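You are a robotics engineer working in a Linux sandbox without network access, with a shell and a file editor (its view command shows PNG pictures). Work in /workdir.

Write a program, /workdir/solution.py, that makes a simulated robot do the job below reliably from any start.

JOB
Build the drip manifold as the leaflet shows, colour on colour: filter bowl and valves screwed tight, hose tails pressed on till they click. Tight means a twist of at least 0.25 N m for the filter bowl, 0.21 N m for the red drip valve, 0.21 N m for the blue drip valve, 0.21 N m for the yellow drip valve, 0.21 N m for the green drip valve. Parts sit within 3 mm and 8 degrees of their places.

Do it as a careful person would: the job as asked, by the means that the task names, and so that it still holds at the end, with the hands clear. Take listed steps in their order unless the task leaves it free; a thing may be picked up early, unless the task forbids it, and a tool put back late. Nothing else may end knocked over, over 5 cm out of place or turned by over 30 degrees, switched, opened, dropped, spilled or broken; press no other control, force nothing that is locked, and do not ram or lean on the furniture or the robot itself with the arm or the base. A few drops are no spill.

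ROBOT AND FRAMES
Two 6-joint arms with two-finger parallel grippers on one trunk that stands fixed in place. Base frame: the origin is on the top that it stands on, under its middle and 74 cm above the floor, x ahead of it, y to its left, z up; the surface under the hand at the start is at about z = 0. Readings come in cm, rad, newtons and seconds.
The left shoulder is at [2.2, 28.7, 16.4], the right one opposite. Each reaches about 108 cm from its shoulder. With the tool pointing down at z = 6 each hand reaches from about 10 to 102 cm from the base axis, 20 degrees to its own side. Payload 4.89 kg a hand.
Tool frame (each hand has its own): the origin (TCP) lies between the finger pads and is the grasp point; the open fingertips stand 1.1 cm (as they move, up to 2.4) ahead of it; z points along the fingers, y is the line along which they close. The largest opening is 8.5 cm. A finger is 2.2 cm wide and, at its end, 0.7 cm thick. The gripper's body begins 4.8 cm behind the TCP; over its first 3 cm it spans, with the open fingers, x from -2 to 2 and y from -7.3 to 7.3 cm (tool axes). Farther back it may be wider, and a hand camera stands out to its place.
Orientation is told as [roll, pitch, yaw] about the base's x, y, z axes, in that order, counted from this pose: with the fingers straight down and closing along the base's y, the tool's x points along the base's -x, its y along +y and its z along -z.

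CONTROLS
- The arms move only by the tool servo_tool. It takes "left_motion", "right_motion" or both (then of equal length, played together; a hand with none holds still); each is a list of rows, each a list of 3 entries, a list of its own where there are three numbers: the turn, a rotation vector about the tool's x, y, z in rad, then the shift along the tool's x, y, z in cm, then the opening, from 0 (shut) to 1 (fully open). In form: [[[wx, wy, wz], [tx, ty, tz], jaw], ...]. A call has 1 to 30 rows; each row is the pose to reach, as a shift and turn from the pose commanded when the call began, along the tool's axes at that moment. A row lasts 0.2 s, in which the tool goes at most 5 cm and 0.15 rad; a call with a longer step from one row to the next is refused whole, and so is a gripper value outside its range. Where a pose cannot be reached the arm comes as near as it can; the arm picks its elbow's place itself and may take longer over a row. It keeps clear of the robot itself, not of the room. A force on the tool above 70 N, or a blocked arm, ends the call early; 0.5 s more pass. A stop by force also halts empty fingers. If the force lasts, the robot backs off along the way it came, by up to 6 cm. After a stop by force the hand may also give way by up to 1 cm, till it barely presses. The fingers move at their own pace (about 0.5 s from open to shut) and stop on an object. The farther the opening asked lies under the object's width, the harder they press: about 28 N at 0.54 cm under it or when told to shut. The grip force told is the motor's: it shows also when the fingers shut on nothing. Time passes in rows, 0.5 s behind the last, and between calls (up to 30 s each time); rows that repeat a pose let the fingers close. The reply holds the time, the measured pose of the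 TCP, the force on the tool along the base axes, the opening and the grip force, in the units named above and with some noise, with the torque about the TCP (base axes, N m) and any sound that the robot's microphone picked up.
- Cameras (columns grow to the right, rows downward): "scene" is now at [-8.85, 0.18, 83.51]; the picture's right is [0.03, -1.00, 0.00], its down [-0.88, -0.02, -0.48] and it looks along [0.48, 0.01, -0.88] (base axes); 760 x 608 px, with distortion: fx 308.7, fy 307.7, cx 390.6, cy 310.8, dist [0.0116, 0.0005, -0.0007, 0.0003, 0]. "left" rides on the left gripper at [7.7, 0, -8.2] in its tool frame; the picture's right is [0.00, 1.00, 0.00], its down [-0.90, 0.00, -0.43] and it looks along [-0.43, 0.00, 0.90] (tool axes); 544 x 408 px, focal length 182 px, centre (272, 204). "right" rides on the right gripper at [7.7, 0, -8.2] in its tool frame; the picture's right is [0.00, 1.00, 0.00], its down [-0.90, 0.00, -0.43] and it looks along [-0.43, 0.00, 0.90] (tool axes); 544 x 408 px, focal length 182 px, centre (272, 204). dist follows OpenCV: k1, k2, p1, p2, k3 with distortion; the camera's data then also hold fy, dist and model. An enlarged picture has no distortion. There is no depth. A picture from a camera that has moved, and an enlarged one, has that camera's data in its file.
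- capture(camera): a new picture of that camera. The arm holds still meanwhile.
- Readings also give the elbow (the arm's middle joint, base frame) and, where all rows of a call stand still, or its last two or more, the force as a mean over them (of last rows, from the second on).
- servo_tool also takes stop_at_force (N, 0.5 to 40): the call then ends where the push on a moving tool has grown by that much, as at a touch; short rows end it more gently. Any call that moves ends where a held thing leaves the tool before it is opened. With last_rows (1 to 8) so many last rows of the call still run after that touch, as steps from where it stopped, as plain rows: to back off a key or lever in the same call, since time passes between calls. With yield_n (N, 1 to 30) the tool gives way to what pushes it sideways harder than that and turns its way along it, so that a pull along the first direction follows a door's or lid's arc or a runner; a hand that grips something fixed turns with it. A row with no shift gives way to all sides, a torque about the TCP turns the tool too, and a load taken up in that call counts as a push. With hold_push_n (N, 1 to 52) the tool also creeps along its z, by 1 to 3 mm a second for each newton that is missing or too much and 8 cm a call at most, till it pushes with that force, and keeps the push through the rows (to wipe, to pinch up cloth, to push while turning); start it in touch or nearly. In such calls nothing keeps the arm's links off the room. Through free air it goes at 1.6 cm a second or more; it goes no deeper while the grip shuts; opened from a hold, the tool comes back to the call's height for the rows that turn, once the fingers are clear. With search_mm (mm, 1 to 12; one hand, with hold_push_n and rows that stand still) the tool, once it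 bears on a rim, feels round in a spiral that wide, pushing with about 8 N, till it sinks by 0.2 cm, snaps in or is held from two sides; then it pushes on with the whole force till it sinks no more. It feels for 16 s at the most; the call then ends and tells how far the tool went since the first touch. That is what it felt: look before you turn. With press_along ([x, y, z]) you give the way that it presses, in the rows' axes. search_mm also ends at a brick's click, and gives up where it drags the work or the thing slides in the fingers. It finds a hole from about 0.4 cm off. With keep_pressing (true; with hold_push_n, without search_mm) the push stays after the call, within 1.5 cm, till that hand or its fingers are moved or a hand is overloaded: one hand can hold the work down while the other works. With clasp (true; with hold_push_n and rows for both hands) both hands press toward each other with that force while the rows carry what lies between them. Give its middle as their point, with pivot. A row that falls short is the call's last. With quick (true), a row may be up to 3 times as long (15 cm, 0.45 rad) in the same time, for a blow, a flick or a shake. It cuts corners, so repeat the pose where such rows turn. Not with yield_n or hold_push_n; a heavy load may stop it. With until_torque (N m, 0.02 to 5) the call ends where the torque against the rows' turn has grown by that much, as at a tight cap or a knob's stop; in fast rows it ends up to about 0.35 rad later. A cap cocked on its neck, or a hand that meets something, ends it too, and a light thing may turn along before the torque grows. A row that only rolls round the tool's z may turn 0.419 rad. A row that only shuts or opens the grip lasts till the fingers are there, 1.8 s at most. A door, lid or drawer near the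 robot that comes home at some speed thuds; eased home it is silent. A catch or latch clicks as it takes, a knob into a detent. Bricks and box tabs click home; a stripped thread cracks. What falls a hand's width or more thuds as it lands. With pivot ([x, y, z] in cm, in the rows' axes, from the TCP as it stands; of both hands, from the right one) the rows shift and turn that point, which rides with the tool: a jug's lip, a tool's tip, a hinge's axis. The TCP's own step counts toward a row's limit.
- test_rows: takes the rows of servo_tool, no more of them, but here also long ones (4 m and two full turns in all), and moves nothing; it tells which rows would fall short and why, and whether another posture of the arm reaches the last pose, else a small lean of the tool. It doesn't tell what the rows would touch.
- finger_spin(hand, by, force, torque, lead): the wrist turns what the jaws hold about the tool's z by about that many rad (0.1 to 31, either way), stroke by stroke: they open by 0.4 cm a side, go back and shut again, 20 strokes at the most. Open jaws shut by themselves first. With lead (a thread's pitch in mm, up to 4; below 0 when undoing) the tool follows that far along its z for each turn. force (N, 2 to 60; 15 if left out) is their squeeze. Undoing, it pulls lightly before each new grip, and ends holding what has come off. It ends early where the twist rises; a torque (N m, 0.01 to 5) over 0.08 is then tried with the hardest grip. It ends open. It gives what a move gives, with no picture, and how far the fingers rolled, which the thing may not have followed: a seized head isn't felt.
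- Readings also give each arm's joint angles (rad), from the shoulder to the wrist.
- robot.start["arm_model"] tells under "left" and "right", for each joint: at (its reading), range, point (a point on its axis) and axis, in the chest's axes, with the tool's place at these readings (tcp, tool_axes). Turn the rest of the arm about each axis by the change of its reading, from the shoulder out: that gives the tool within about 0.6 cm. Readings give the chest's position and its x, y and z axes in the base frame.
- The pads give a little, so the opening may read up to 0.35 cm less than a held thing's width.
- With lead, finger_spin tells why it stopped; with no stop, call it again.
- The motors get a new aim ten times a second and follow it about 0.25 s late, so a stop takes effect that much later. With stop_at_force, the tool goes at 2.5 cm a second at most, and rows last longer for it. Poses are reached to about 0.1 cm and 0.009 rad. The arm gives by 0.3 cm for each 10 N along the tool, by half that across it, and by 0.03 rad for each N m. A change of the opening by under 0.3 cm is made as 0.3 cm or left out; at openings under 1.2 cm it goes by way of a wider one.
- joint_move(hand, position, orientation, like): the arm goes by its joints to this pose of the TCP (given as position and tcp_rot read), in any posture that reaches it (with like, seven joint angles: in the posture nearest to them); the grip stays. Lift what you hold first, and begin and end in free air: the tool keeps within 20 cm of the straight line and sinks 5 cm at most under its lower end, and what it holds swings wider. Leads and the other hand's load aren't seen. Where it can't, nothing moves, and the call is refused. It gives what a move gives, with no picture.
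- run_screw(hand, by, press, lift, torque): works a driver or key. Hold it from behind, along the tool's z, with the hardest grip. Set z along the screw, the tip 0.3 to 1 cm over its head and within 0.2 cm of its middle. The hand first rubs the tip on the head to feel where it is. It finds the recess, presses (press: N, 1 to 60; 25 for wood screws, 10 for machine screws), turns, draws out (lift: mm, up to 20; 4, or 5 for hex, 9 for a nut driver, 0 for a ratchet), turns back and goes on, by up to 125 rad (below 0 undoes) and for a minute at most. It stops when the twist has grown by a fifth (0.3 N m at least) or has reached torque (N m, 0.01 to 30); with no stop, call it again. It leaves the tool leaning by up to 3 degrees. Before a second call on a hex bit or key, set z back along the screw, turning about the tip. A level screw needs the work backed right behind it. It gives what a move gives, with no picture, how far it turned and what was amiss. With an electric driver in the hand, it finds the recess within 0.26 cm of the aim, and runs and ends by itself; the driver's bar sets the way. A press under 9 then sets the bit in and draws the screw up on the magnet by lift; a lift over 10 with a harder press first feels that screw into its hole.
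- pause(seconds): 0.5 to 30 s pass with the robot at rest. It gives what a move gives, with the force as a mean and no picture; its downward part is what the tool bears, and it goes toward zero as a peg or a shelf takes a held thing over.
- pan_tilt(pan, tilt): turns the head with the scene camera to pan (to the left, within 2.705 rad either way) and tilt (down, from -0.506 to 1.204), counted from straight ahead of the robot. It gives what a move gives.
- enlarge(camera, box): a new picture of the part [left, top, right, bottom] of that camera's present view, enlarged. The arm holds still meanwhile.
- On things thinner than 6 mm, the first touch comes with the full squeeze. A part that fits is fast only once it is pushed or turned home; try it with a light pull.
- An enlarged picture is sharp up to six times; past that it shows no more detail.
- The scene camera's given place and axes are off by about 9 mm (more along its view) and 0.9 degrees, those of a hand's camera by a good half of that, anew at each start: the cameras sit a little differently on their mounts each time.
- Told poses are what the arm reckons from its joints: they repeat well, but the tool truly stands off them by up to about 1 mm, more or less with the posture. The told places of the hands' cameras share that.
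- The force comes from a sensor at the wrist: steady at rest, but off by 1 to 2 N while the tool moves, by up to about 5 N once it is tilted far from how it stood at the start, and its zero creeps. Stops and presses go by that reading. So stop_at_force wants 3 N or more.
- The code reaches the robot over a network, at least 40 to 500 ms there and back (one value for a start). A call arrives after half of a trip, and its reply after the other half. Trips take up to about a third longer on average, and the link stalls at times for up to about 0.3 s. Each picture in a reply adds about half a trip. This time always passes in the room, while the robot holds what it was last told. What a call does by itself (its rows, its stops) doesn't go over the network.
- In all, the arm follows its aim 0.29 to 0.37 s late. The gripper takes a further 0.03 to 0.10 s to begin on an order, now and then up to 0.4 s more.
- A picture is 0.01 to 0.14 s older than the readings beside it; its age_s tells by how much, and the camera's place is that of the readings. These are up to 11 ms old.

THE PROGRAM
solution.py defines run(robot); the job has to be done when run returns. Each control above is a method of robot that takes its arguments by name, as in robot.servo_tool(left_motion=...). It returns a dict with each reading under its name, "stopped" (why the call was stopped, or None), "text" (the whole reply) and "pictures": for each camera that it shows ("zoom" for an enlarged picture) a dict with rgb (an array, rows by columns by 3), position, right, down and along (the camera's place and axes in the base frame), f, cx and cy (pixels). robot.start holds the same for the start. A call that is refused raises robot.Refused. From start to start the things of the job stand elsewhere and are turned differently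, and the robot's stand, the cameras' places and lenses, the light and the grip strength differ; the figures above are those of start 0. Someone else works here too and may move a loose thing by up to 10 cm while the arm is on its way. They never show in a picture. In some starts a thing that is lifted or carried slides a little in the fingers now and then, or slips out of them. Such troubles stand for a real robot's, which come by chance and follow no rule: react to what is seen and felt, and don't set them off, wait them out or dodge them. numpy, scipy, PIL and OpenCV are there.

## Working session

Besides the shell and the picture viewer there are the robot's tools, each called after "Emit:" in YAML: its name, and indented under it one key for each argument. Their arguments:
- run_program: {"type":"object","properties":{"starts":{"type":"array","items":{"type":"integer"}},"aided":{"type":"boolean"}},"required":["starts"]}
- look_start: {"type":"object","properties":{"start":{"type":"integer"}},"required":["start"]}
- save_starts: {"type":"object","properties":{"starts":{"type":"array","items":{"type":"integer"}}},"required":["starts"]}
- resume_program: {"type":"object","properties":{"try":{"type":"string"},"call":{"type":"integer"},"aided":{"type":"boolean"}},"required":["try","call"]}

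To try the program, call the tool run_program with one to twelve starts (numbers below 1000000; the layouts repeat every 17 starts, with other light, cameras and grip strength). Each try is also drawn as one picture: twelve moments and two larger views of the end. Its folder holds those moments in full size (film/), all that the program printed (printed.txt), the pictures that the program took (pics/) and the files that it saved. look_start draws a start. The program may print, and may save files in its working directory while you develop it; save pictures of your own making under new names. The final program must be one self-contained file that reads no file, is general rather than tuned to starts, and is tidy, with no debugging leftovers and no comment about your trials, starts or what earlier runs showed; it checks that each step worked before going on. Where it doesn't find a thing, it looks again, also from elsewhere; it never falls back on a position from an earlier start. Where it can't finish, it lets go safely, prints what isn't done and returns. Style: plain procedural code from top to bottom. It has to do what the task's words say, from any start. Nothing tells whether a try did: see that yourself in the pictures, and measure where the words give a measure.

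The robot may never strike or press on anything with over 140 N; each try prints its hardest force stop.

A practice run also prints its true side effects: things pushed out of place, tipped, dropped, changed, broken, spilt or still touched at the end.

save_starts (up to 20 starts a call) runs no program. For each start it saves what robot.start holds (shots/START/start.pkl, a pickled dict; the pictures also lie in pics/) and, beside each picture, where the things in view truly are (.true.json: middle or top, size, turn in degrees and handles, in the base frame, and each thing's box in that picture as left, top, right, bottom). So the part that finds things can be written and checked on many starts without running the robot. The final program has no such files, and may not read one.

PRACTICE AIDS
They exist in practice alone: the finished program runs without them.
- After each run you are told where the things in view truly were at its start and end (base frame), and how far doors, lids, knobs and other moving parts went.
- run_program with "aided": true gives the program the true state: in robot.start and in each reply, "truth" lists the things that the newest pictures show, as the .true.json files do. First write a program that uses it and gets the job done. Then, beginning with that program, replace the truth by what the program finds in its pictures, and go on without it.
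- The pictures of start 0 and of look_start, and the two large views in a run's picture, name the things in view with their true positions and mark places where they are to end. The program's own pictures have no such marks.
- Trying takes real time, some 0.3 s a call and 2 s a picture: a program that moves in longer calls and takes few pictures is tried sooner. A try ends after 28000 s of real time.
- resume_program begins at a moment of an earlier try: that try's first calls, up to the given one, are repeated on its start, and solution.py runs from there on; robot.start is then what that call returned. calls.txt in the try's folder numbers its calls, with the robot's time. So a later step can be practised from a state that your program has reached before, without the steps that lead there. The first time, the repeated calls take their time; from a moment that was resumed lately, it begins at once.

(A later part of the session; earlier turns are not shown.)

```bash
cd /workdir && cat src/a_shapes.py src/b_edges.py
```

```text
"""Builds the drip manifold: screen, seal, bowl, washers, valves, hose tails.

Lengths are in cm, angles in rad. Every part is a solid of revolution whose pose is
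found by fitting its outline and its colours to the pictures of the hand cameras.
"""
from types import SimpleNamespace

import cv2
import numpy as np
from scipy.spatial.transform import Rotation

# ---------------------------------------------------------------- geometry

UP = np.array([0.0, 0.0, 1.0])
DOWN = np.diag([-1.0, 1.0, -1.0])
COLOURS = ("green", "yellow", "blue", "red")


def turn(vector):
    return Rotation.from_rotvec(vector).as_matrix()


def unit(vector):
    return vector / (np.linalg.norm(vector, axis=-1, keepdims=True) + 1e-12)


def angle_between(a, b):
    return float(np.arccos(np.clip(a @ b, -1, 1)))


def swing(a, b):
    """Rotation vector of the shortest turn from direction a to direction b."""
    return unit(np.cross(a, b) + [1e-9, 0, 0]) * angle_between(a, b)


def grid(xs, ys, zs):
    return np.stack(np.meshgrid(xs, ys, zs, indexing="ij"), -1).reshape(-1, 3).astype(float)


def span(low, high, step):
    return np.linspace(low, high, int(np.ceil((high - low) / step)) + 1)


def circle(radius, z, count):
    angles = np.arange(count) * 2 * np.pi / count
    return np.c_[radius * np.cos(angles), radius * np.sin(angles), np.full(count, z)]


def lathe(*corners):
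    """Solid of revolution from its section: (radius, height, paint up to the next corner)."""
    profile = np.array([c[:2] for c in corners], float)
    paints = [c[2] for c in corners]
    sides = np.roll(profile, -1, 0) - profile
    lengths = np.hypot(*sides.T)
    normals = np.c_[sides[:, 1], -sides[:, 0]] / lengths[:, None]
    points, facing, areas, point_paints = [], [], [], []
    for corner, side, length, normal, paint in zip(profile, sides, lengths, normals, paints):
        rings = int(np.ceil(length / 0.5))
        for share in (np.arange(rings) + 0.5) / rings:
            radius, z = corner + share * side
            count = max(4, int(14 * radius))
            points.append(circle(radius, z, count))
            facing.append(circle(normal[0], normal[1], count))
            areas += [2 * np.pi * radius * length / rings / count] * count
            point_paints += [paint] * count
    section = np.zeros((1000, 400), np.uint8)
    cv2.fillPoly(section, [np.int32(np.round(100 * profile + [0, 100]))], 1)
    return dict(profile=profile, paints=paints, sides=sides, lengths=lengths, normals=normals,
                points=np.vstack(points), facing=np.vstack(facing), areas=np.array(areas),
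                point_paints=np.array(point_paints), radius=profile[:, 0].max(),
                height=profile[:, 1].max(), section=cv2.erode(section, np.ones((3, 3), np.uint8)))


# The paint "own" stands for the colour of the part; "" is a face of no certain look.
SHAPES = {
    "screen": lathe((1.04, 0, "white"), (1.3, 0, "white"), (1.4, 0.1, "white"), (1.4, 0.65, "white"),
                    (1.32, 0.65, "mesh"), (1.32, 4.95, "white"), (1.4, 4.95, "white"),
                    (1.4, 5.5, "white"), (1.3, 5.6, "white"), (1.04, 5.6, "")),
    "seal": lathe((2.23, 0, "own"), (2.79, 0, "own"), (2.79, 0.35, "own"), (2.23, 0.35, "own")),
    "bowl": lathe((2.2, 0, "black"), (2.72, 0, "black"), (2.72, 2.18, "black"), (2.57, 2.3, "black"),
                  (2.56, 5.67, "black"), (2.42, 6.32, "black"), (1.5, 6.8, "black"), (0, 6.8, ""),
                  (0, 6.3, "black"), (2.2, 5.7, "black")),
    "washer": lathe((1.1, 0, "own"), (1.65, 0, "own"), (1.65, 0.36, "own"), (1.1, 0.36, "own")),
    "valve": lathe((1.13, 0, "own"), (1.6, 0, "own"), (1.6, 1.8, "black"), (1.2, 2.22, "black"),
                   (1.19, 3.77, "black"), (1.35, 3.84, "black"), (1.35, 4.01, "black"),
                   (0.8, 4.01, "grey"), (0.8, 5.56, "grey"), (0.65, 5.8, "grey"), (0.44, 5.8, ""),
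                   (0.44, 1.6, ""), (1.13, 1.6, "")),
    "tail": lathe((0.85, 0, "own"), (1.44, 0, "own"), (1.44, 2.15, "grey"), (1.29, 2.77, "grey"),
                  (0.57, 3.17, "grey"), (0.57, 5.0, "grey"), (0.39, 5.0, ""), (0.39, 2.2, ""),
                  (0.85, 2.2, "")),
    "port": lathe((0, 5.8, ""), (1.6, 5.8, ""), (1.6, 6.24, "own"), (1.05, 6.24, "grey"),
                  (1.05, 7.53, "grey"), (0.91, 7.88, "grey"), (0, 7.88, "")),
    "head": lathe((1.43, 5.5, ""), (2.7, 5.5, ""), (2.7, 6.2, ""), (2.1, 6.2, "grey"),
                  (2.1, 7.52, "grey"), (2.05, 7.64, "grey"), (1.55, 7.64, "grey"), (1.43, 7.49, "")),
    "gauge": lathe((0, 7.22, ""), (1.72, 7.22, ""), (1.72, 7.23, "white"), (0, 7.23, "")),
}
RINGS = ("seal", "washer")
LEVER_Z = 3.0

# The board, in its own frame: the origin is on the table under its middle.
BOARD_HALF = (8.0, 13.5)
BOARD_TOP, PIPE_TOP = 2.12, 5.6
PORTS = [np.array([-3.39, y, 0.0]) for y in (-9.9, -3.3, 3.3, 9.9)]
HEAD = np.array([4.61, 6.6, 0.0])
GAUGE = np.array([4.61, -5.5, 0.0])
PATCH_X, PATCH_HALF = (-7.8, -6.38), 2.41
# The leaflet, in its own frame: the origin is the middle of its lower edge.
LEAFLET_HALF, LEAFLET_DEPTH, LEAFLET_FOOT = 21.0, 19.3, 0.45
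LEAFLET_RISE = np.array([14.85, 0.0, 25.75])


def solid(kind, colour, origin, axes):
    return dict(kind=kind, colour=colour, origin=np.array(origin, float), axes=axes)


def to_world(thing, points):
    return thing["origin"] + np.asarray(points) @ thing["axes"].T


def to_local(thing, points):
    return (np.asarray(points) - thing["origin"]) @ thing["axes"]


def compose(frame, thing):
    """A thing given in the frame, told in the base frame."""
    return dict(thing, origin=to_world(frame, thing["origin"]), axes=frame["axes"] @ thing["axes"])


def relative(frame, thing):
    """A thing given in the base frame, told in the frame."""
    return dict(thing, origin=to_local(frame, thing["origin"]), axes=frame["axes"].T @ thing["axes"])


def name_of(part):
    return part["kind"], part["colour"]


def skin(part):
    return to_world(part, SHAPES[part["kind"]]["points"])


def middle(part):
    return to_world(part, UP * SHAPES[part["kind"]]["height"] / 2)


def moved(thing, shift, rotation=np.zeros(3), pivot=np.zeros(3)):
    matrix = turn(rotation)
    return dict(thing, origin=pivot + shift + matrix @ (thing["origin"] - pivot), axes=matrix @ thing["axes"])


def inside(part, points):
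    """Which points lie in the material of the part."""
    local = to_local(part, points)
    rows = np.clip(np.round(100 * local[..., 2] + 100), 0, 999).astype(int)
    columns = np.clip(np.round(100 * np.hypot(local[..., 0], local[..., 1])), 0, 399).astype(int)
    return SHAPES[part["kind"]]["section"][rows, columns] > 0


def hidden(points, eye, parts):
    """Which points the parts hide from the eye."""
    steps = 0.1 + 0.06 * np.arange(36) + 0.006 * np.arange(36) ** 2
    rays = points[:, None] + unit(eye - points)[:, None] * steps[:, None]
    covered = np.zeros(len(points), bool)
    for part in parts:
        covered |= inside(part, rays).any(1)
    return covered


def outline(part, eye):
    """Points and tangents of the part's edges as the eye sees them."""
    shape = SHAPES[part["kind"]]
    local_eye = to_local(part, eye)
    distance, bearing = np.hypot(*local_eye[:2]) + 1e-9, np.arctan2(local_eye[1], local_eye[0])
    points, tangents = [np.zeros((0, 3))], [np.zeros((0, 3))]
    for i, (radius, z) in enumerate(shape["profile"]):
        paints, side, normal = [shape["paints"][i - 1], shape["paints"][i]], shape["sides"][i], shape["normals"][i]
        if radius > 0 and any(paints):
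            ring = circle(1, 0, int(24 * radius))
            sight = np.c_[ring @ local_eye - radius, np.full(len(ring), local_eye[2] - z)]
            facing = sight @ shape["normals"][[i - 1, i]].T / np.linalg.norm(local_eye)
            rim = (facing.prod(1) < 0) & (shape["normals"][i - 1] @ side < 0)
            seam = (facing * shape["lengths"][[i - 1, i]] > 0.07).all(1) & (paints[0] != paints[1])
            points.append(ring[rim | seam] * radius + z * UP)
            tangents.append(np.cross(UP, ring[rim | seam]))
        if paints[1] and normal[0] > 0.01:
            cosine = (normal @ (radius, z) - normal[1] * local_eye[2]) / (normal[0] * distance)
            count = int(shape["lengths"][i] / 0.25) if abs(cosine) < 1 else 0
            for sign in (-1, 1) if count else ():
                angle = bearing + sign * np.arccos(cosine)
                plane = np.array([[np.cos(angle), np.sin(angle), 0], UP])
                points.append(((radius, z) + np.outer((np.arange(count) + 0.5) / count, side)) @ plane)
                tangents.append(np.tile(unit(side) @ plane, (count, 1)))
    points, tangents = to_world(part, np.vstack(points)), np.vstack(tangents) @ part["axes"].T
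    seen = ~hidden(points, eye, [part, *part.get("beside", [])])
    return points[seen], tangents[seen]


def surface(part, eye):
    """Points, paints and apparent areas of the part's faces as the eye sees them."""
    shape = SHAPES[part["kind"]]
    points = skin(part)
    cosines = (shape["facing"] @ part["axes"].T * unit(eye - points)).sum(1)
    seen = np.flatnonzero((cosines > 0.1) & (shape["point_paints"] != ""))
    seen = seen[~hidden(points[seen], eye, [part, *part.get("beside", [])])]
    paints = np.where(shape["point_paints"] == "own", str(part["colour"]), shape["point_paints"])
    return points[seen], paints[seen], (shape["areas"] * cosines)[seen]


def polyline(thing, corners, step):
    """Points and tangents along straight edges given in the thing's frame."""
    corners = to_world(thing, corners)
    points, tangents = [], []
    for a, b in zip(corners[:-1], corners[1:]):
        count = int(np.linalg.norm(b - a) / step)
        points += [a + (b - a) * (k + 0.5) / count for k in range(count)]
        tangents += [unit(b - a)] * count
    return np.array(points), np.array(tangents)


def fittings(board):
    """The ports, the filter head and the gauge of the board, and the parts mounted so far."""
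    places = [("port", colour, port) for colour, port in zip(board["colours"], PORTS)]
    places += [("head", None, HEAD), ("gauge", None, GAUGE), *board["mounted"]]
    return [solid(kind, colour, to_world(board, place), board["axes"]) for kind, colour, place in places]


def board_outline(board, eye):
    solids = fittings(board)
    pieces = [outline(one, eye) for one in solids]
    for port in PORTS:
        corners = [(PATCH_X[i], port[1] + j * PATCH_HALF, BOARD_TOP)
                   for i, j in ((0, -1), (0, 1), (1, 1), (1, -1), (0, -1))]
        pieces.append(polyline(board, corners, 0.45))
    points, tangents = (np.vstack(column) for column in zip(*pieces))
    seen = ~hidden(points, eye, solids)
    return points[seen], tangents[seen]


def leaflet_outline(leaflet, eye):
    side = np.array([0, LEAFLET_HALF, 0])
    return polyline(leaflet, [side + 0.6 * LEAFLET_RISE, side, -side, -side + 0.6 * LEAFLET_RISE], 0.5)


# ---------------------------------------------------------------- pictures

def ramp(values, zero, one):
    return np.clip((values - zero) / (one - zero), 0, 1)


def paint_maps(rgb):
    """For each paint, how well each pixel suits it (0 to 1)."""
    hue, saturation, value = cv2.split(cv2.cvtColor(rgb, cv2.COLOR_RGB2HSV))
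    hue = (hue + 60) % 360 - 60
    maps = {}
    for paint, hues, least in (("red", (-25, -15, 14, 20), 0.38 + 0.2 * ramp(hue, 6, 15)),
                               ("orange", (7, 12, 24, 29), 0.6),
                               ("yellow", (27, 33, 52, 60), 0.62 - 0.14 * ramp(hue, 36, 44)),
                               ("green", (52, 68, 155, 175), 0.39),
                               ("blue", (185, 205, 270, 300), 0.22 - 0.08 * ramp(hue, 222, 235))):
        maps[paint] = (ramp(hue, *hues[:2]) * ramp(hue, hues[3], hues[2])
                       * ramp(saturation - least, -0.06, 0.06) * ramp(saturation * value, 10, 20))
    maps["table"] = ramp(hue, 45, 60) * ramp(hue, 190, 170) * ramp(saturation, 0.1, 0.18)
    not_table = 1 - maps["table"]
    pale = ramp(saturation, 0.3, 0.18) * not_table
    maps["black"] = ramp(value, 115, 65) * ramp(saturation * value, 40, 20) * not_table
    maps["grey"] = pale * ramp(value, 55, 85)
    maps["white"] = pale * ramp(value, 120, 180)
    maps["paper"] = ramp(saturation, 0.38, 0.29) * ramp(value, 85, 115) * not_table
    return maps


def direction_map(rgb):
    """The doubled direction across the edges, as a vector that is short where there are none."""
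    dx, dy = cv2.Sobel(rgb, -1, 1, 0) / 8, cv2.Sobel(rgb, -1, 0, 1) / 8
    xx, xy, yy = (cv2.GaussianBlur(product.sum(2), (0, 0), 1.5) for product in (dx * dx, dx * dy, dy * dy))
    return np.dstack([xx - yy, 2 * xy]) / (xx + yy + 12)[..., None]


def make_view(picture, fix):
    """A picture with its camera; fix is the camera's shift and turn on its mount."""
    view = dict(told_axes=np.array([picture["right"], picture["down"], picture["along"]]).T,
                told_eye=np.array(picture["position"], float), f=picture["f"],
                centre=np.array([picture["cx"], picture["cy"]]) - 0.5,
                rgb=cv2.GaussianBlur(np.asarray(picture["rgb"], np.float32), (0, 0), 0.8))
    view.update(paint=paint_maps(view["rgb"]), direction=direction_map(view["rgb"]),
                free=np.pad(np.ones(np.subtract(view["rgb"].shape[:2], 6), np.uint8), 3))
    return corrected(view, fix)


def corrected(view, fix):
    return dict(view, eye=view["told_eye"] + view["told_axes"] @ fix[:3], axes=view["told_axes"] @ turn(fix[3:]))


def project(view, points):
    local = (points - view["eye"]) @ view["axes"]
    return view["f"] * local[..., :2] / np.maximum(local[..., 2:], 0.1) + view["centre"]


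def in_picture(view, points):
    """Which points the view shows; the gripper covers some of it."""
    return sample(view["free"], np.atleast_2d(project(view, points))).reshape(np.shape(points)[:-1]) > 0


def blanked(view, image, point_sets):
    """The image without the parts of the view that the point sets take up."""
    image = image.copy()
    for points in point_sets:
        points = points[(points - view["eye"]) @ view["axes"][:, 2] > 1]
        if len(points):
            cv2.fillConvexPoly(image, cv2.convexHull(np.int32(project(view, points))), 0)
    return image


def sample(image, pixels, border=cv2.BORDER_CONSTANT):
    """The image's values at a list or a table of pixels."""
    table = np.clip(pixels, -9999, 9999).astype(np.float32).reshape(len(pixels), -1, 2)
    values = cv2.remap(image, table, None, cv2.INTER_LINEAR, borderMode=border)
    return values.reshape(pixels.shape[:-1] + image.shape[2:])


def match_edges(view, points, tangents, reach):
    """Looks across an outline for the picture's edges, up to reach cm away.

    Returns the points in view, the directions in which they are measured, how far each
    lies off its edge and whether an edge was found at all.
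    """
    shown = in_picture(view, points)
    points, tangents = points[shown], tangents[shown]
    if not len(points):
        return points, points, np.zeros(0), np.zeros(0, bool)
    normals = unit(np.cross(tangents, points - view["eye"]))
    pixels = project(view, points)
    along = unit(project(view, points + 0.01 * tangents) - pixels)
    across = np.c_[-along[:, 1], along[:, 0]]
    scale = ((project(view, points + 0.01 * normals) - pixels) * across).sum(1) / 0.01
    width = max(2.0, np.round(reach * np.median(np.abs(scale))))
    steps = np.arange(-width - 1, width + 1.1, 0.5)
    lines = pixels[:, None] + across[:, None] * steps[:, None]
    strips = sum(sample(view["rgb"], lines + k * along[:, None], cv2.BORDER_REPLICATE) for k in (-1.5, 0, 1.5)) / 3
    slopes = np.linalg.norm(strips[:, 2:] - strips[:, :-2], axis=2)
    before, here, after = slopes[:, :-2], slopes[:, 1:-1], slopes[:, 2:]
    peaks = (here >= before) & (here >= after) & (here > 4)
    best = (peaks * np.sqrt(here) * np.exp(-(steps[2:-2] / width) ** 2)).argmax(1)
    before, here, after = (values[np.arange(len(best)), best] for values in (before, here, after))
    offsets = steps[best + 2] + np.clip(0.25 * (before - after) / np.minimum(before - 2 * here + after, -1e-6), -1, 1)
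    return points, normals, -offsets / scale, peaks.any(1)


def robust_step(jacobian, errors, tolerance, gone, freedom):
    """The step that lessens the errors, outliers aside, while gone + step keeps near freedom."""
    step, stiffness = np.zeros(len(freedom)), np.asarray(freedom, float) ** -2
    for _ in range(8):
        weights = 0.1 / (tolerance ** 2 + (errors + jacobian @ step) ** 2)
        step = -np.linalg.solve(jacobian.T @ (jacobian * weights[:, None]) + np.diag(stiffness),
                                jacobian.T @ (weights * errors) + gone * stiffness)
    return step


def edge_equations(view, thing, edges_of, reach, pivot):
    """Errors of a thing's outline in a view, and how they change with its shift and turn."""
    points, normals, errors, found = match_edges(view, *edges_of(thing, view["eye"]), reach)
    return np.c_[normals, np.cross(points - pivot, normals)][found], errors[found]


def fit(thing, edges_of, views, freedom, reaches, pivot, frame=np.eye(3)):
    """Moves a thing till its outline lies on the edges in the views.

    freedom tells how far it may shift along and turn about the axes of the frame.
    """
    gone, basis = np.zeros(6), np.kron(np.eye(2), frame)
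    for reach in reaches:
        jacobians, errors = zip(*(edge_equations(view, thing, edges_of, reach, pivot) for view in views))
        step = robust_step(np.vstack(jacobians) @ basis, np.concatenate(errors), reach / 4, gone, freedom)
        thing = moved(thing, frame @ step[:3], frame @ step[3:], pivot)
        gone, pivot = gone + step, pivot + frame @ step[:3]
    return thing


def alignments(view, points, tangents, shifts):
    """For each shift and each point of an outline, how well it runs along an edge of the picture."""
    u, v = unit(project(view, points + 0.01 * tangents) - project(view, points)).T
    directions = sample(view["direction"], project(view, points + shifts[:, None]))
    return (directions * np.c_[v * v - u * u, -2 * u * v]).sum(2)


def edge_support(view, points, tangents):
    """The share of an outline, as far as it is in view, that lies on edges of the picture."""
    if not len(points) or in_picture(view, points).sum() < 10:
        return 0.0
    aligned = alignments(view, points, tangents, np.zeros((1, 3)))[0, in_picture(view, points)]
    points, _, errors, found = match_edges(view, points, tangents, 0.2)
    tolerances = np.hypot(0.06, 1.5 * np.linalg.norm(points - view["eye"], axis=1) / view["f"])
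    return float(np.mean(found * np.exp(-0.5 * (errors / tolerances) ** 2) * ramp(aligned, -0.2, 0.4)))


def calibrate(board, views):
    """Fits the board and the camera's place on its mount to views from several sides."""
    shifts = grid(span(-3, 3, 0.25), span(-3, 3, 0.25), span(-2.4, 2.4, 0.4))
    wanted = [shifts[alignments(view, *board_outline(board, view["eye"]), shifts).sum(1).argmax()] for view in views]
    causes = np.vstack([np.c_[np.diag([1, 1, 0]), -view["axes"], np.zeros((3, 3))] for view in views])
    step = np.linalg.lstsq(causes, np.concatenate(wanted), rcond=None)[0]
    gone, freedom = np.zeros(9), [3, 3, 0.1, 0.6, 0.6, 0.9, 0.012, 0.012, 0.012]
    for reach in (0.8, 0.6, 0.6, 0.4, 0.4, 0.3, 0.3, 0.2, 0.2, 0.15, 0.15, 0.15):
        gone += step
        board = moved(board, np.r_[step[:2], 0], step[2] * UP, board["origin"])
        views = [corrected(view, gone[3:]) for view in views]
        jacobians, errors = [], []
        for view in views:
            jacobian, error = edge_equations(view, board, board_outline, reach, view["eye"])
            normals, moments = jacobian[:, :3], jacobian[:, 3:]
            about_board = moments + np.cross(view["eye"] - board["origin"], normals)
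            jacobians.append(np.c_[normals[:, :2], about_board[:, 2], -normals @ view["axes"], -moments @ view["axes"]])
            errors.append(error)
        step = robust_step(np.vstack(jacobians), np.concatenate(errors), reach / 4, gone, freedom)
    return board, gone[3:], min(edge_support(view, *board_outline(board, view["eye"])) for view in views)
```

```bash
cd /workdir && cat src/c_find.py; cat dev/debug.py; cat dev/ev.sh dev/lg.sh dev/build.sh
```

```text
# ---------------------------------------------------------------- finding things

FLAT = [2, 2, 1e-4, 1e-6, 1e-6, 0.1]
TABLE_X, TABLE_Y, CELL = (4, 76), (-72, 72), 0.4
RING_TILTS, TALL_TILTS = (0, 0.4, 0.8, 1.2), (0, 1.69, 0.3, 1.15, 2.2, np.pi)
# The shares of a face that must show its paint for no likeness and for full likeness.
PAINT_SHARES = {"grey": (0.2, 0.85), "orange": (0.05, 0.6), "white": (0.05, 0.5)}
SURE, LIKELY = 0.7, 0.5


def from_above(view, image, z):
    """The image laid onto the level plane at height z, and the places of its cells."""
    xs, ys = np.arange(*TABLE_X, CELL), np.arange(*TABLE_Y, CELL)
    places = grid(xs, ys, [z]).reshape(len(xs), len(ys), 3)
    return sample(image, project(view, places)), places


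def best_flat_pose(views, marks, yaws):
    """The pose on the table at which the marks (paints, weight, points at one height) add up most."""
    layers = []
    for paints, weight, points in marks:
        layer = sum(from_above(view, 2 * sum(view["paint"][paint] for paint in paints) - 1, points[0][2])[0]
                    for view in views)
        layers.append((cv2.GaussianBlur(np.clip(layer, -1, 1), (0, 0), 1) * weight / len(points), points))
    best = (-np.inf, None, None)
    for yaw in yaws:
        axes, total = turn(yaw * UP), 0
        for layer, points in layers:
            for cells in np.round(points @ axes.T / CELL).astype(int):
                total = total + np.roll(layer, -cells[:2], (0, 1))
        if total.max() > best[0]:
            cell = np.array(np.unravel_index(total.argmax(), total.shape))
            best = (total.max(), np.r_[cell * CELL + (TABLE_X[0], TABLE_Y[0]), 0], axes)
    return best[0] / len(marks), dict(origin=best[1], axes=best[2])


def patch_points(port):
    return grid([np.mean(PATCH_X)], port[1] + np.array([-1.6, 0, 1.6]), [BOARD_TOP])


def detect_board(views, mounted):
    """The board's pose and the colours of its ports, or None."""
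    marks = [(COLOURS, 1, np.vstack([patch_points(port) for port in PORTS])),
             (COLOURS, 1, np.vstack([port + circle(1.35, 6.24, 4) for port in PORTS])),
             (["white"], 0.25, np.array([GAUGE + 7.23 * UP]))]
    guesses = [(*best_flat_pose([view], marks, np.arange(-np.pi, np.pi, np.pi / 45)), view) for view in views]
    _, board, view = max(guesses, key=lambda guess: guess[0])
    colours = [max(COLOURS, key=lambda colour: sample(view["paint"][colour], pixels).sum())
               for pixels in (project(view, to_world(board, patch_points(port))) for port in PORTS)]
    board = dict(board, colours=colours, mounted=mounted)
    board = fit(board, board_outline, [view], FLAT, (0.6, 0.5, 0.4, 0.3), board["origin"])
    return board if len(set(colours)) == 4 and edge_support(view, *board_outline(board, view["eye"])) > 0.3 else None


def detect_leaflet(views):
    """The leaflet's pose, from the pale margin along its edges, or None."""
    guesses, ys = [(1.2, None)], np.linspace(-20, 20, 11)
    for paints in (["paper"], ["grey"], ["white"]):
        marks = [(paints, 1, grid([0.3], ys, [1])), (paints, -1, grid([-0.8], ys, [0]))]
        for rise in (0.07 * LEAFLET_RISE, 0.2 * LEAFLET_RISE):
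            marks += [(paints, sign, rise + grid([0], [-y, y], [0])) for sign, y in ((1, 20.4), (-1, 21.8))]
        leaflet = moved(best_flat_pose(views, marks, np.arange(-0.8, 0.8, 0.025))[1], LEAFLET_FOOT * UP)
        leaflet = fit(leaflet, leaflet_outline, views, FLAT, (0.8, 0.6, 0.4, 0.3), leaflet["origin"])
        sides = [polyline(leaflet, [(0, y, 0), (0, y, 0) + 0.3 * LEAFLET_RISE], 0.5) for y in (-LEAFLET_HALF, LEAFLET_HALF)]
        guesses.append((sum(max(edge_support(view, *side) * in_picture(view, side[0]).mean() for view in views)
                            for side in sides), leaflet))
    return max(guesses, key=lambda guess: guess[0])[1]


def shift_scores(view, part, shifts):
    """For each shift of the part, how well its paints and its outline suit the view."""
    points, paints, areas = surface(part, view["eye"])
    scores = 0.2 * alignments(view, *outline(part, view["eye"]), shifts).sum(1)
    for paint in set(paints) & set(view["paint"]):
        chosen = paints == paint
        values = sample(view["paint"][paint], project(view, points[chosen] + shifts[:, None]))
        scores += (2 * values - 1) @ areas[chosen] * (1 if paint in ("black", "grey") else 2)
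    return scores


def likeness(view, part):
    """How much the view looks like the part at its pose (0 to 1)."""
    points, paints, areas = surface(part, view["eye"])
    result = edge_support(view, *outline(part, view["eye"]))
    for paint in set(paints) & set(view["paint"]):
        chosen = paints == paint
        shown = areas[chosen] * in_picture(view, points[chosen])
        share = (sample(view["paint"][paint], project(view, points[chosen])) @ shown + 0.15) / (shown.sum() + 0.2)
        result *= float(ramp(share, *PAINT_SHARES.get(paint, (0.05, 0.4))))
    return result


def rated(part, views):
    """The part with its likeness in the two views that show it best."""
    values = sorted(likeness(view, part) if in_picture(view, middle(part)) else 0 for view in views)
    return dict(part, likeness=float(np.mean(values[-2:])))


def seeds(view, kind, colour, scenery):
    """Places at which the view shows a spot of the colour, with their strengths."""
    layer, places = from_above(view, blanked(view, view["paint"][colour] * view["free"], scenery), 2)
    blur = 0.8 * SHAPES[kind]["radius"] / CELL
    spots = cv2.GaussianBlur(layer, (0, 0), blur) - cv2.GaussianBlur(layer, (0, 0), 2.5 * blur)
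    peaks = (spots == cv2.dilate(spots, np.ones((7, 7), np.uint8))) & (spots > 0.02)
    return [(strength, place, view) for strength, place in zip(spots[peaks], places[peaks])]


def explain(place, view, views, kind, colour, tilt):
    """The best pose, at about that tilt, of a part that shows its colour at a place in the view."""
    shape, sight = SHAPES[kind], (view["eye"] - place) / (view["eye"] - place)[2]
    steps = np.linspace(-1, 1, 13) * max(1.3, 0.8 * shape["radius"])
    shifts, guesses = grid(steps, steps, [0]), []
    for hinge in circle(tilt, 0, max(1, round(24 * np.sin(tilt)))):
        part = solid(kind, colour, place, turn(hinge))
        part["origin"][2] += 0.6 - skin(part)[:, 2].min()
        points, paints, areas = surface(part, view["eye"])
        if colour in paints:
            spot = np.average(points[paints == colour], 0, areas[paints == colour])
            part = moved(part, place + sight * (spot[2] - place[2]) - spot)
            scores = shift_scores(view, part, shifts)
            guesses.append((scores.max(), moved(part, shifts[scores.argmax()])))
    best = dict(likeness=0)
    for score, part in sorted(guesses, key=lambda guess: -guess[0])[:2]:
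        showing = [other for other in views if in_picture(other, middle(part))]
        if score < 0 or len(showing) < 2:
            continue
        sight = view["eye"] - middle(part)
        shifts = np.outer(np.arange(-0.8, 7.5, 0.2), sight / sight[2])
        part = moved(part, shifts[sum(np.maximum(shift_scores(other, part, shifts), 0) for other in showing).argmax()])
        part = fit(part, outline, showing, [1, 1, 1, 0.2, 0.2, 0.2], (0.5, 0.4, 0.3, 0.25, 0.2, 0.2), middle(part))
        best = max(best, rated(part, views), key=lambda one: one["likeness"])
    return best


def refined(part, views, thorough=False):
    """A loose part fitted anew; if thorough, other tilts and places close by are tried too."""
    guesses, centre = [part], middle(part)
    if thorough:
        shifts = grid(*[span(-1.2, 1.2, 0.3)] * 3)
        for tilt in [np.zeros(3), *circle(0.25, 0, 5) @ part["axes"].T]:
            guess = moved(part, 0, tilt, centre)
            guesses.append(moved(guess, shifts[sum(shift_scores(view, guess, shifts) for view in views).argmax()]))
    reaches = (0.5, 0.4, 0.3, 0.2, 0.15, 0.15)
    part = max((rated(fit(guess, outline, views, [1, 1, 1, 0.2, 0.2, 0.2], reaches, centre), views)
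                for guess in guesses), key=lambda one: one["likeness"])
    if part["kind"] in (*RINGS, "screen") and part["axes"][2, 2] < 0:
        part = moved(part, 0, np.pi * part["axes"][:, 0], middle(part))
    if angle_between(part["axes"][:, 2], UP) > 0.3:
        return part
    upright = moved(part, 0, swing(part["axes"][:, 2], UP), middle(part))
    upright = rated(fit(upright, outline, views, [1, 1, 1, 1e-6, 1e-6, 1e-6], reaches[2:], middle(part)), views)
    return upright if upright["likeness"] > part["likeness"] - 0.08 else part


def lever_direction(valve, views):
    """The way that the valve's lever points, from where its colour shows beside the black body."""
    def evidence(direction):
        knob = to_world(valve, np.vstack([direction * radius + np.cross(UP, direction) * aside + LEVER_Z * UP
                                          for radius in (1.45, 1.7) for aside in (-0.35, 0, 0.35)]))
        total = 0
        for view in views:
            onward = to_local(valve, knob[:, None] + unit(knob - view["eye"])[:, None] * span(0, 5, 0.1)[:, None])
            before_nut = ((np.hypot(onward[..., 0], onward[..., 1]) < 1.7) & (np.abs(onward[..., 2] - 0.9) < 1)).any(1)
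            shown = in_picture(view, knob) & ~hidden(knob, view["eye"], [valve])
            total += (sample(view["paint"][valve["colour"]], project(view, knob)) - np.where(before_nut, 1, 0.4)) @ shown
        return total
    return valve["axes"] @ max(circle(1, 0, 36), key=evidence)


def overlap(a, b):
    return np.linalg.norm(skin(a).mean(0) - skin(b).mean(0)) < 0.6 + max(SHAPES[one["kind"]]["radius"] for one in (a, b))


def detect_parts(views, wanted, scenery, known):
    """The poses of the wanted (kind, colour) parts that two of the views show, known solids aside."""
    found = []
    spots = {name: sorted((seed for view in views for seed in seeds(view, *name, scenery)),
                          key=lambda seed: -seed[0])[:(2 + wanted.count(name)) * len(views)] for name in wanted}
    for stage in range(len(TALL_TILTS)):
        for (kind, colour), candidates in spots.items():
            tilts = RING_TILTS if colour == "orange" else TALL_TILTS
            for _, place, view in candidates if stage < len(tilts) else ():
                sure = [part for part in found if part["likeness"] > SURE and part["colour"] == colour]
                if sum(part["kind"] == kind for part in sure) >= wanted.count((kind, colour)):
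                    break
                sight = unit(view["eye"] - place)
                if any(np.linalg.norm(np.cross(middle(part) - place, sight)) < 2.6 for part in sure):
                    continue
                part = explain(place, view, views, kind, colour, tilts[stage])
                if part["likeness"] > LIKELY and not any(overlap(part, other) for other in known + [
                        rival for rival in found if rival["likeness"] > part["likeness"]]):
                    found = [other for other in found if not overlap(part, other)] + [part]
    found.sort(key=lambda part: -part["likeness"])
    return [part for name in spots
            for part in [one for one in found if (one["kind"], one["colour"]) == name][:wanted.count(name)]]


def scenery_of(board, leaflet):
    """Point sets whose colours are no loose parts."""
    sets = [to_world(board, grid(PATCH_X, port[1] + np.array([-2.6, 2.6]), [BOARD_TOP - 0.3, BOARD_TOP + 0.3]))
            for port in PORTS]
    sets += [to_world(one, SHAPES[one["kind"]]["points"] * (1.1, 1.1, 1)) for one in fittings(board)]
    if leaflet:
        ys = span(-LEAFLET_HALF, LEAFLET_HALF, 4)
        sets.append(to_world(leaflet, np.vstack([grid([0], ys, [0]) + share * LEAFLET_RISE for share in span(0, 1, 0.1)])))
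    return sets


# ---- development only
import pickle as _pk, time as _tm, sys as _sys, traceback as _tb, copy as _cp
np.set_printoptions(precision=2, suppress=True, linewidth=200)
_D = dict(t0=_tm.time(), pics=[], n=0, limit=LIMIT, log=open('log.txt', 'w'), truth={}, setbacks=0)
class _Watchdog(BaseException): pass
_print = print
def dbg(*a):
    _print(f"[{_D['n']} {getattr(state, 'readings', {}).get('time_s')}]", *a, file=_D['log'], flush=True)
def print(*a):
    dbg('PRINT', *a)
    if str(a[0]).startswith('Setback'): _D['setbacks'] += 1
    elif not str(a[0]).startswith('Mounting'): _print(*a)
_command = command
def command(control, **arguments):
    if _tm.time() - _D['t0'] > _D['limit'] or _D['n'] > 4000: raise _Watchdog()
    f = _sys._getframe(1); names = []
    while f and len(names) < 7 and f.f_code.co_name not in ('run', 'mount', 'attempt'): names.append(f.f_code.co_name); f = f.f_back
    tag = '<'.join([n for n in names if n not in ('servo', 'follow', 'look', 'wrapped', '<listcomp>', '<genexpr>')][:3])
    r = _command(control, **arguments); _D['n'] += 1; h = state.hand
    for t in r.get('truth') or []: _D['truth'][t['name'] + (str(np.round(t['centre'])) if 'washer' in t['name'] else '')] = dict(t, n=_D['n'])
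    if control == 'enlarge':
        p = dict(r['pictures']['zoom'])
        p.update(cam=h, tag=tag, n=_D['n'], truth=r.get('truth'), tool=tool_pose(), fix=state.fixes[h].copy(), gap=reading('finger_gap'), **_cp.deepcopy(dict(held=state.held, board=state.board, loose=state.loose, leaflet=state.leaflet)))
        p['rgb'] = cv2.imencode('.jpg', p['rgb'], [cv2.IMWRITE_JPEG_QUALITY, 97, cv2.IMWRITE_JPEG_SAMPLING_FACTOR, cv2.IMWRITE_JPEG_SAMPLING_FACTOR_444])[1]
        _D['pics'].append(p); _D['last'] = r.get('truth'); dbg('  .pic', len(_D['pics']) - 1, tag)
    elif control == 'capture': pass
    elif control == 'test_rows':
        dbg('  .test', tag, r['text'][:200].replace('\n', ' | '))
    else:
        extra = [l[:150] for l in r['text'].split('\n') if not l.startswith(('left_', 'right_', 'chest', 'head', 'time_s')) and 'joints allow' not in l and 'stops so far' not in l]
        dbg('  .', tag, h[0], r[h + '_position'], r[h + '_tcp_rot'], 'F', r[h + '_force'], 'Tz', r[h + '_torque'][2], 'g', r[h + '_finger_gap'], r[h + '_finger_force'], 'j6', r[h + '_joint angles'][-1], *extra)
    return r
def _err(part):
    key = {'valve': 'drip valve'}.get(part['kind'], part['kind'])
    ts = [t for t in _D.get('last') or [] if key in t['name'] and (part['kind'] not in ('valve', 'tail') or part['colour'] in t['name'])]
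    text = f"{part['colour']} {part['kind']} mid {middle(part)} tilt {np.degrees(angle_between(UP, part['axes'][:, 2])):.1f} like {part.get('likeness', -1):.2f}"
    if ts:
        t = min(ts, key=lambda t: np.linalg.norm(middle(part) - t['centre']))
        text += f" ERR {middle(part) - t['centre']} ttilt {t.get('tilt')}"
    return text
def _wrap(name, after):
    inner = globals()[name]
    def wrapped(*a, **k):
        c = _tm.process_time(); r = inner(*a, **k)
        try: text = after(r, *a, **k)
        except Exception as e: text = 'dbg failed ' + repr(e)
        if text is not None: dbg(name.upper(), text, f'cpu {_tm.process_time() - c:.1f}')
        return r
    globals()[name] = wrapped
def _boardtext():
    b = state.board; ts = [t for t in _D.get('last') or [] if 'board' in t['name'] or 'manifold' in t['name']]
    return f"{b['origin']} yaw {np.degrees(np.arctan2(b['axes'][1, 0], b['axes'][0, 0])):.2f}" + ''.join(f" TRUE {t['centre']} {t['yaw']}" for t in ts[:1])
def _rated(r, *a):
    _D['best'] = max(_D.get('best', 0), r['likeness'])
def _best():
    b = _D.get('best', 0); _D['best'] = 0; return f' best {b:.2f}'
def _sup(r, *a): _D['sup'] = r
_wrap('rated', _rated); _wrap('edge_support', _sup); _wrap('look', lambda *a: _best() and None)
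_wrap('calibrate', lambda r, *a: f'fix {r[1] * [1, 1, 1, 100, 100, 100]} support {r[2]:.2f}')
_wrap('take_stock', lambda r, *a: ' '.join(f"{p['colour'][0]}{p['kind'][:2]}{p['likeness']:.2f}" for p in state.loose))
_wrap('locate', lambda r, *a: _err(r))
_wrap('check_board', lambda r: _boardtext() + f" support {_D['sup']:.2f}")
_wrap('check_grip', lambda r: _err(compose(tool_pose(), state.held)) + f" inhand {state.held['origin']} {state.held['axes'][:, 2]}" + _best())
_wrap('plan_grasp', lambda r, *a: f"slant {r['slant']} w {r['width']} cost {r['cost']:.1f} at {r['pose']['origin']} lean {attitude(r['pose'])[0]} twist {attitude(r['pose'])[1]:.2f}")
_wrap('plan_set_down', lambda r, *a: f"at {r['origin']} lean {attitude(r)[0]} part tilt {angle_between(UP, compose(r, state.held)['axes'][:, 2]):.2f}")
_wrap('pick', lambda r, *a: f"inhand {state.held['origin']} {state.held['axes'][:, 2]}")
_wrap('height_on_place', lambda r, step, e: _err(solid(*step[:2], place_of(step, r), np.eye(3))) + f' z {r:.2f} exp {e}' + _best())
def _snap(r, *a):
    _D.setdefault('snaps', {})[_D['n']] = _cp.deepcopy({k: v for k, v in vars(state).items() if k not in ('robot', 'readings')}); return f"resume at {_D['n']}"
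_wrap('look_at', lambda r, *a: [(t['name'], t['centre'], t['tilt']) for t in _D.get('last') or [] if _sys._getframe(2).f_code.co_name == 'height_on_place' and np.linalg.norm(np.subtract(t['centre'], tool_pose()['origin'])[:2]) < 3.2 and 'board' not in t['name']] or None)
_wrap('mount', _snap); _wrap('get_bearings', _snap)
_run = run
def run(robot):
    try: _run(robot)
    except _Watchdog: _print('WATCHDOG')
    except Exception: _print(_tb.format_exc()[-900:]); dbg(_tb.format_exc())
    finally:
        _pk.dump(_D['pics'], open('pics.pkl', 'wb')); _pk.dump(_D.get('snaps'), open('snaps.pkl', 'wb')); _D['log'].close()
        _print('real', round(_tm.time() - _D['t0']), 'cpu', round(_tm.process_time()), 'pics', len(_D['pics']), 'setbacks', _D['setbacks'], 'mounted', len((state.board or {}).get('mounted', [])))
#!/bin/bash
grep -v -E '^\[[0-9. ]*\]   \.|TAKE_STOCK|resume at' /workdir/runs/$1/log.txt | sed -E 's/ cpu [0-9.]+$//; s/ +/ /g' | cut -c1-${2:-200}
#!/bin/bash
grep -v -E '\.pic|\. move|set_gap<down' /workdir/runs/$1/log.txt | sed -E 's/\[[-0-9., ]+\] F \[[-0-9.]+, [-0-9.]+, /Fz [/; s/Tz [-0-9.]+ //; s/j6 [-0-9.]+//; s/^\[[0-9. ]+\] +//; s/\(left hand\)//; s/; the comm.*//' | sed -E "s, l \\[[-0-9.]+. [-0-9.]+. , z[," | cut -c1-110 | awk '/^TRUE/{printf "  %s",$0;next}{printf "\n%s",$0}'
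#!/bin/bash
# usage: build.sh [LIMIT]   (without LIMIT: the clean program)
cd /workdir
python3 - <<'PY'
import glob
open('solution.py','w').write('\n\n\n'.join(open(f).read().strip('\n') for f in sorted(glob.glob('src/[a-y]_*.py')))+'\n')
PY
if [ -n "$1" ]; then echo "LIMIT=$1" >> solution.py; cat dev/debug.py >> solution.py; fi
python3 -m py_compile solution.py && wc -l solution.py
```

```bash
cd /workdir && ls runs | tail -5; dev/ev.sh 017_start2 190 | sed -n '/Mounting the orange washer/,$p'
```

```text
016_start14
016_start19
017_start0
017_start14
017_start2
[254 387.7] PRINT Mounting the orange washer.
[260 396.1] LOCATE orange washer mid [36.84 31.02 1.82] tilt 0.0 like 0.86 ERR [ 0.04 0.02 -0.08] ttilt 0
[261 396.1] PLAN_GRASP slant 0 w 3.3 cost 0.0 at [36.84 31.02 3.56] lean [0. 0. 0.] twist -0.06
[272 412.0] PICK inhand [-0.02 -0. 1.95] [ 0. 0. -1.]
[276 417.1] CHECK_BOARD [32.07 1.97 0. ] yaw 0.60 TRUE [32.0, 2.0, 4.0] -89.0 support 0.96
[277 417.1] CHECK_GRIP orange washer mid [28.9 -8.08 12.92] tilt 0.2 like 0.89 ERR [ 0. -0.18 -0.28] ttilt 3 inhand [-0.09 0.02 1.94] [ 0.01 0. -1. ] best 0.89
[286 428.9] CHECK_BOARD [32.08 1.99 0. ] yaw 0.57 TRUE [32.0, 2.0, 4.0] -89.0 support 0.97
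[287 428.9] CHECK_GRIP orange washer mid [28.86 -8. 12.98] tilt 0.6 like 0.89 ERR [ 0.16 -0.2 -0.22] ttilt 3 inhand [-0.13 0.04 1.94] [ 0.01 0. -1. ] best 0.89
[296 441.3] CHECK_BOARD [32.05 1.97 0. ] yaw 0.63 TRUE [32.0, 2.0, 4.0] -89.0 support 0.95
[297 441.3] CHECK_GRIP orange washer mid [28.85 -7.98 12.99] tilt 0.7 like 0.91 ERR [-0.05 -0.18 -0.31] ttilt 3 inhand [-0.1 0.04 1.94] [ 0.02 0.01 -1. ] best 0.91
[305 452.9] PRINT Setback: it does not go onto its place
[307 454.4] CHECK_GRIP orange washer mid [28.79 -7.95 13.05] tilt 0.5 like 0.91 ERR [-0.01 -0.15 -0.25] ttilt 2 inhand [-0.08 0.05 1.95] [ 0.02 0.01 -1. ] best 0.91
[310 454.4] PLAN_SET_DOWN at [58.92 32.95 2.31] lean [0. 0. 0.] part tilt 0.03
[321 474.3] LOCATE orange washer mid [58.88 32.94 0.12] tilt 0.0 like 0.91 ERR [ 0.08 0.04 -0.08] ttilt 0
[322 474.3] PLAN_GRASP slant 0 w 3.3 cost 0.0 at [58.88 32.94 1.87] lean [0. 0. 0.] twist -0.07
[332 489.7] PICK inhand [-0.02 0. 2.41] [-0. -0. -1.]
[336 495.2] CHECK_BOARD [32.04 1.99 0. ] yaw 0.61 TRUE [32.0, 2.0, 4.0] -89.0 support 0.96
[337 495.2] CHECK_GRIP orange washer mid [28.82 -7.99 13. ] tilt 0.1 like 0.86 ERR [ 0.22 -0.09 -0.3 ] ttilt 3 inhand [-0.14 0.02 2.4 ] [ 0. -0. -1.] best 0.86
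[348 511.4] CHECK_BOARD [32.07 1.99 0. ] yaw 0.61 TRUE [32.0, 2.0, 4.0] -89.0 support 0.92
[349 511.4] CHECK_GRIP orange washer mid [28.85 -7.92 13.06] tilt 0.8 like 0.91 ERR [-0.05 -0.02 -0.24] ttilt 4 inhand [-0.03 0. 2.4 ] [ 0.01 0. -1. ] best 0.91
[358 526.2] CHECK_BOARD [32.04 1.99 0. ] yaw 0.62 TRUE [32.0, 2.0, 4.0] -89.0 support 0.93
[359 526.2] CHECK_GRIP orange washer mid [28.88 -7.94 13.06] tilt 0.3 like 0.91 ERR [ 0.18 0.06 -0.24] ttilt 3 inhand [-0.13 0. 2.4 ] [ 0.01 0. -1. ] best 0.91
[367 537.9] PRINT Setback: it does not go onto its place
[369 539.5] CHECK_GRIP orange washer mid [28.74 -8.03 13.04] tilt 0.4 like 0.92 ERR [ 0.24 -0.03 -0.26] ttilt 4 inhand [-0.16 0. 2.41] [ 0.02 0.01 -1. ] best 0.92
[372 539.5] PLAN_SET_DOWN at [58.84 33. 2.43] lean [0. 0. 0.] part tilt 0.02
[383 558.8] LOCATE orange washer mid [58.84 32.89 0.11] tilt 0.0 like 0.93 ERR [ 0.04 -0.01 -0.09] ttilt 0
[384 558.8] PLAN_GRASP slant 0 w 3.3 cost 2.0 at [58.84 32.89 1.86] lean [0. 0. 0.] twist -0.07
[397 577.1] PICK inhand [ 0.03 -0. 2.41] [-0. 0. -1.]
[401 582.6] CHECK_BOARD [32.08 1.99 0. ] yaw 0.60 TRUE [32.0, 2.0, 4.0] -89.0 support 0.97
[402 582.6] CHECK_GRIP orange washer mid [28.82 -8.12 12.8 ] tilt 0.1 like 0.68 ERR [ 0.02 -0.22 -0.4 ] ttilt 6 inhand [-0.09 0.02 2.41] [ 0. 0. -1.] best 0.70
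[411 594.5] CHECK_BOARD [32.08 1.98 0. ] yaw 0.58 TRUE [32.0, 2.0, 4.0] -89.0 support 0.96
[412 594.5] CHECK_GRIP orange washer mid [28.8 -8. 13.08] tilt 0.5 like 0.71 ERR [ 0.2 -0.2 -0.42] ttilt 6 inhand [-0.13 0.04 2.41] [ 0.01 0. -1. ] best 0.75
[424 610.2] CHECK_BOARD [32.07 1.97 0. ] yaw 0.64 TRUE [32.0, 2.0, 4.0] -89.0 support 0.95
[425 610.2] CHECK_GRIP orange washer mid [28.86 -7.98 13.05] tilt 0.5 like 0.80 ERR [-0.04 -0.18 -0.35] ttilt 6 inhand [-0.06 0.05 2.41] [ 0.02 -0. -1. ] best 0.80
[430 618.9] PRINT Setback: it does not go onto its place
[432 620.4] CHECK_GRIP orange washer mid [28.73 -8. 13.08] tilt 0.3 like 0.83 ERR [-0.07 -0.2 -0.42] ttilt 6 inhand [-0.11 0.05 2.41] [ 0.03 -0. -1. ] best 0.83
[434 620.4] PLAN_SET_DOWN at [58.9 32.95 2.45] lean [0. 0. 0.] part tilt 0.03
[445 639.9] LOCATE orange washer mid [58.83 33.03 0.11] tilt 0.0 like 0.91 ERR [ 0.13 0.03 -0.09] ttilt 0
[446 639.9] PLAN_GRASP slant 0 w 3.3 cost 2.0 at [58.83 33.03 1.86] lean [0. 0. 0.] twist -0.07
[458 657.3] PICK inhand [ 0.03 -0. 2.42] [-0. 0. -1.]
[462 662.8] CHECK_BOARD [32.06 1.99 0. ] yaw 0.60 TRUE [32.0, 2.0, 4.0] -89.0 support 0.95
[463 662.8] CHECK_GRIP orange washer mid [28.94 -7.98 13.01] tilt 0.6 like 0.74 ERR [ 0.24 -0.08 -0.39] ttilt 6 inhand [-0.21 0.03 2.41] [ 0.01 0. -1. ] best 0.76
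[475 680.1] CHECK_BOARD [32.06 1.99 0. ] yaw 0.62 TRUE [32.0, 2.0, 4.0] -89.0 support 0.92
[476 680.1] CHECK_GRIP orange washer mid [28.84 -7.95 13.05] tilt 0.9 like 0.83 ERR [-0.16 -0.15 -0.35] ttilt 5 inhand [-0.13 0.03 2.4 ] [ 0.02 -0. -1. ] best 0.83
[485 694.8] CHECK_BOARD [32.05 1.98 0. ] yaw 0.61 TRUE [32.0, 2.0, 4.0] -89.0 support 0.93
[486 694.8] CHECK_GRIP orange washer mid [28.9 -7.95 13.04] tilt 0.8 like 0.85 ERR [ 0.3 0.05 -0.36] ttilt 5 inhand [-0.24 0.04 2.38] [ 0.03 -0. -1. ] best 0.85
[491 703.6] PRINT Setback: it does not go onto its place
[493 705.2] CHECK_GRIP orange washer mid [28.76 -7.89 13.1 ] tilt 0.6 like 0.86 ERR [ 0.26 0.01 -0.4 ] ttilt 5 inhand [-0.22 0.05 2.37] [ 0.03 -0.01 -1. ] best 0.86
[496 705.2] PLAN_SET_DOWN at [58.78 32.95 2.42] lean [0. 0. 0.] part tilt 0.03
[507 724.5] LOCATE orange washer mid [58.81 33.02 0.16] tilt 0.0 like 0.92 ERR [ 0.11 0.02 -0.04] ttilt 0
[508 724.5] PLAN_GRASP slant 0 w 3.3 cost 4.0 at [58.81 33.02 1.91] lean [ 0. -0. 0.] twist -0.07
[518 739.9] PICK inhand [0.01 0. 2.39] [ 0. -0. -1.]
[522 745.6] CHECK_BOARD [32.08 1.99 -0. ] yaw 0.55 TRUE [32.0, 2.0, 4.0] -89.0 support 0.97
[523 745.6] CHECK_GRIP orange washer mid [28.74 -8.05 13.02] tilt 0.5 like 0.70 ERR [ 0.04 -0.25 -0.38] ttilt 6 inhand [-0.15 0.02 2.39] [ 0.01 -0. -1. ] best 0.72
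[532 757.5] CHECK_BOARD [32.08 1.98 -0. ] yaw 0.56 TRUE [32.0, 2.0, 4.0] -89.0 support 0.96
[533 757.5] CHECK_GRIP orange washer mid [28.78 -7.99 13.07] tilt 0.3 like 0.70 ERR [ 0.18 -0.19 -0.33] ttilt 6 inhand [-0.19 0.04 2.39] [ 0.01 -0. -1. ] best 0.72
[542 770.4] CHECK_BOARD [32.06 1.98 -0. ] yaw 0.61 TRUE [32.0, 2.0, 4.0] -89.0 support 0.95
[543 770.4] CHECK_GRIP orange washer mid [28.86 -7.9 13.08] tilt 0.6 like 0.76 ERR [-0.04 -0.2 -0.32] ttilt 6 inhand [-0.11 0.05 2.39] [ 0.02 -0.01 -1. ] best 0.76
[548 779.0] PRINT Setback: it does not go onto its place
[550 780.6] CHECK_GRIP orange washer mid [28.74 -8.03 13.1 ] tilt 0.2 like 0.83 ERR [-0.06 -0.23 -0.4 ] ttilt 6 inhand [-0.17 0.06 2.38] [ 0.03 -0.01 -1. ] best 0.83
[552 780.6] PLAN_SET_DOWN at [58.84 32.94 2.42] lean [0. 0. 0.] part tilt 0.03
[563 800.0] LOCATE orange washer mid [58.87 33.01 0.15] tilt 0.0 like 0.89 ERR [ 0.07 0.01 -0.05] ttilt 0
[564 800.0] PLAN_GRASP slant 0 w 3.3 cost 4.0 at [58.87 33.01 1.9 ] lean [ 0. -0. 0.] twist -0.07
[576 817.2] PICK inhand [-0.02 0. 2.39] [-0. -0. -1.]
[580 822.7] CHECK_BOARD [32.04 1.99 -0. ] yaw 0.58 TRUE [32.0, 2.0, 4.0] -89.0 support 0.96
[581 822.7] CHECK_GRIP orange washer mid [28.94 -8.07 13.07] tilt 0.3 like 0.78 ERR [ 0.24 -0.17 -0.33] ttilt 6 inhand [-0.23 0.01 2.38] [ 0.01 -0. -1. ] best 0.78
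[592 838.9] CHECK_BOARD [32.06 1.97 -0. ] yaw 0.59 TRUE [32.0, 2.0, 4.0] -89.0 support 0.92
[593 838.9] CHECK_GRIP orange washer mid [28.85 -7.88 12.99] tilt 0.6 like 0.85 ERR [-0.15 -0.08 -0.31] ttilt 5 inhand [-0.17 0. 2.37] [ 0.02 -0. -1. ] best 0.85
[604 855.6] CHECK_BOARD [32.04 1.98 -0. ] yaw 0.57 TRUE [32.0, 2.0, 4.0] -89.0 support 0.93
[605 855.6] CHECK_GRIP orange washer mid [28.86 -7.96 13.14] tilt 0.3 like 0.84 ERR [ 0.26 0.04 -0.36] ttilt 5 inhand [-0.24 -0. 2.36] [ 0.02 0. -1. ] best 0.84
[610 864.2] PRINT Setback: it does not go onto its place
[612 865.8] CHECK_GRIP orange washer mid [28.77 -7.92 13.08] tilt 0.1 like 0.85 ERR [ 0.27 -0.02 -0.32] ttilt 5 inhand [-0.26 0. 2.36] [ 0.03 0. -1. ] best 0.85
[615 865.8] PLAN_SET_DOWN at [58.74 33. 2.41] lean [0. 0. 0.] part tilt 0.03
[626 884.8] LOCATE orange washer mid [58.77 32.94 0.18] tilt 0.0 like 0.93 ERR [ 0.07 0.04 -0.02] ttilt 0
[627 884.8] PLAN_GRASP slant 0.6 w 3.3 cost 4.2 at [59.73 32.94 1.63] lean [0. 0.6 0. ] twist -0.05
[638 900.4] PRINT Setback: something is in the way of the fingers
[643 909.1] PRINT Not done: orange washer, orange washer, orange washer, orange washer, green valve, yellow valve, blue valve, red valve, green tail, yellow tail, blue tail, red tail.
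```

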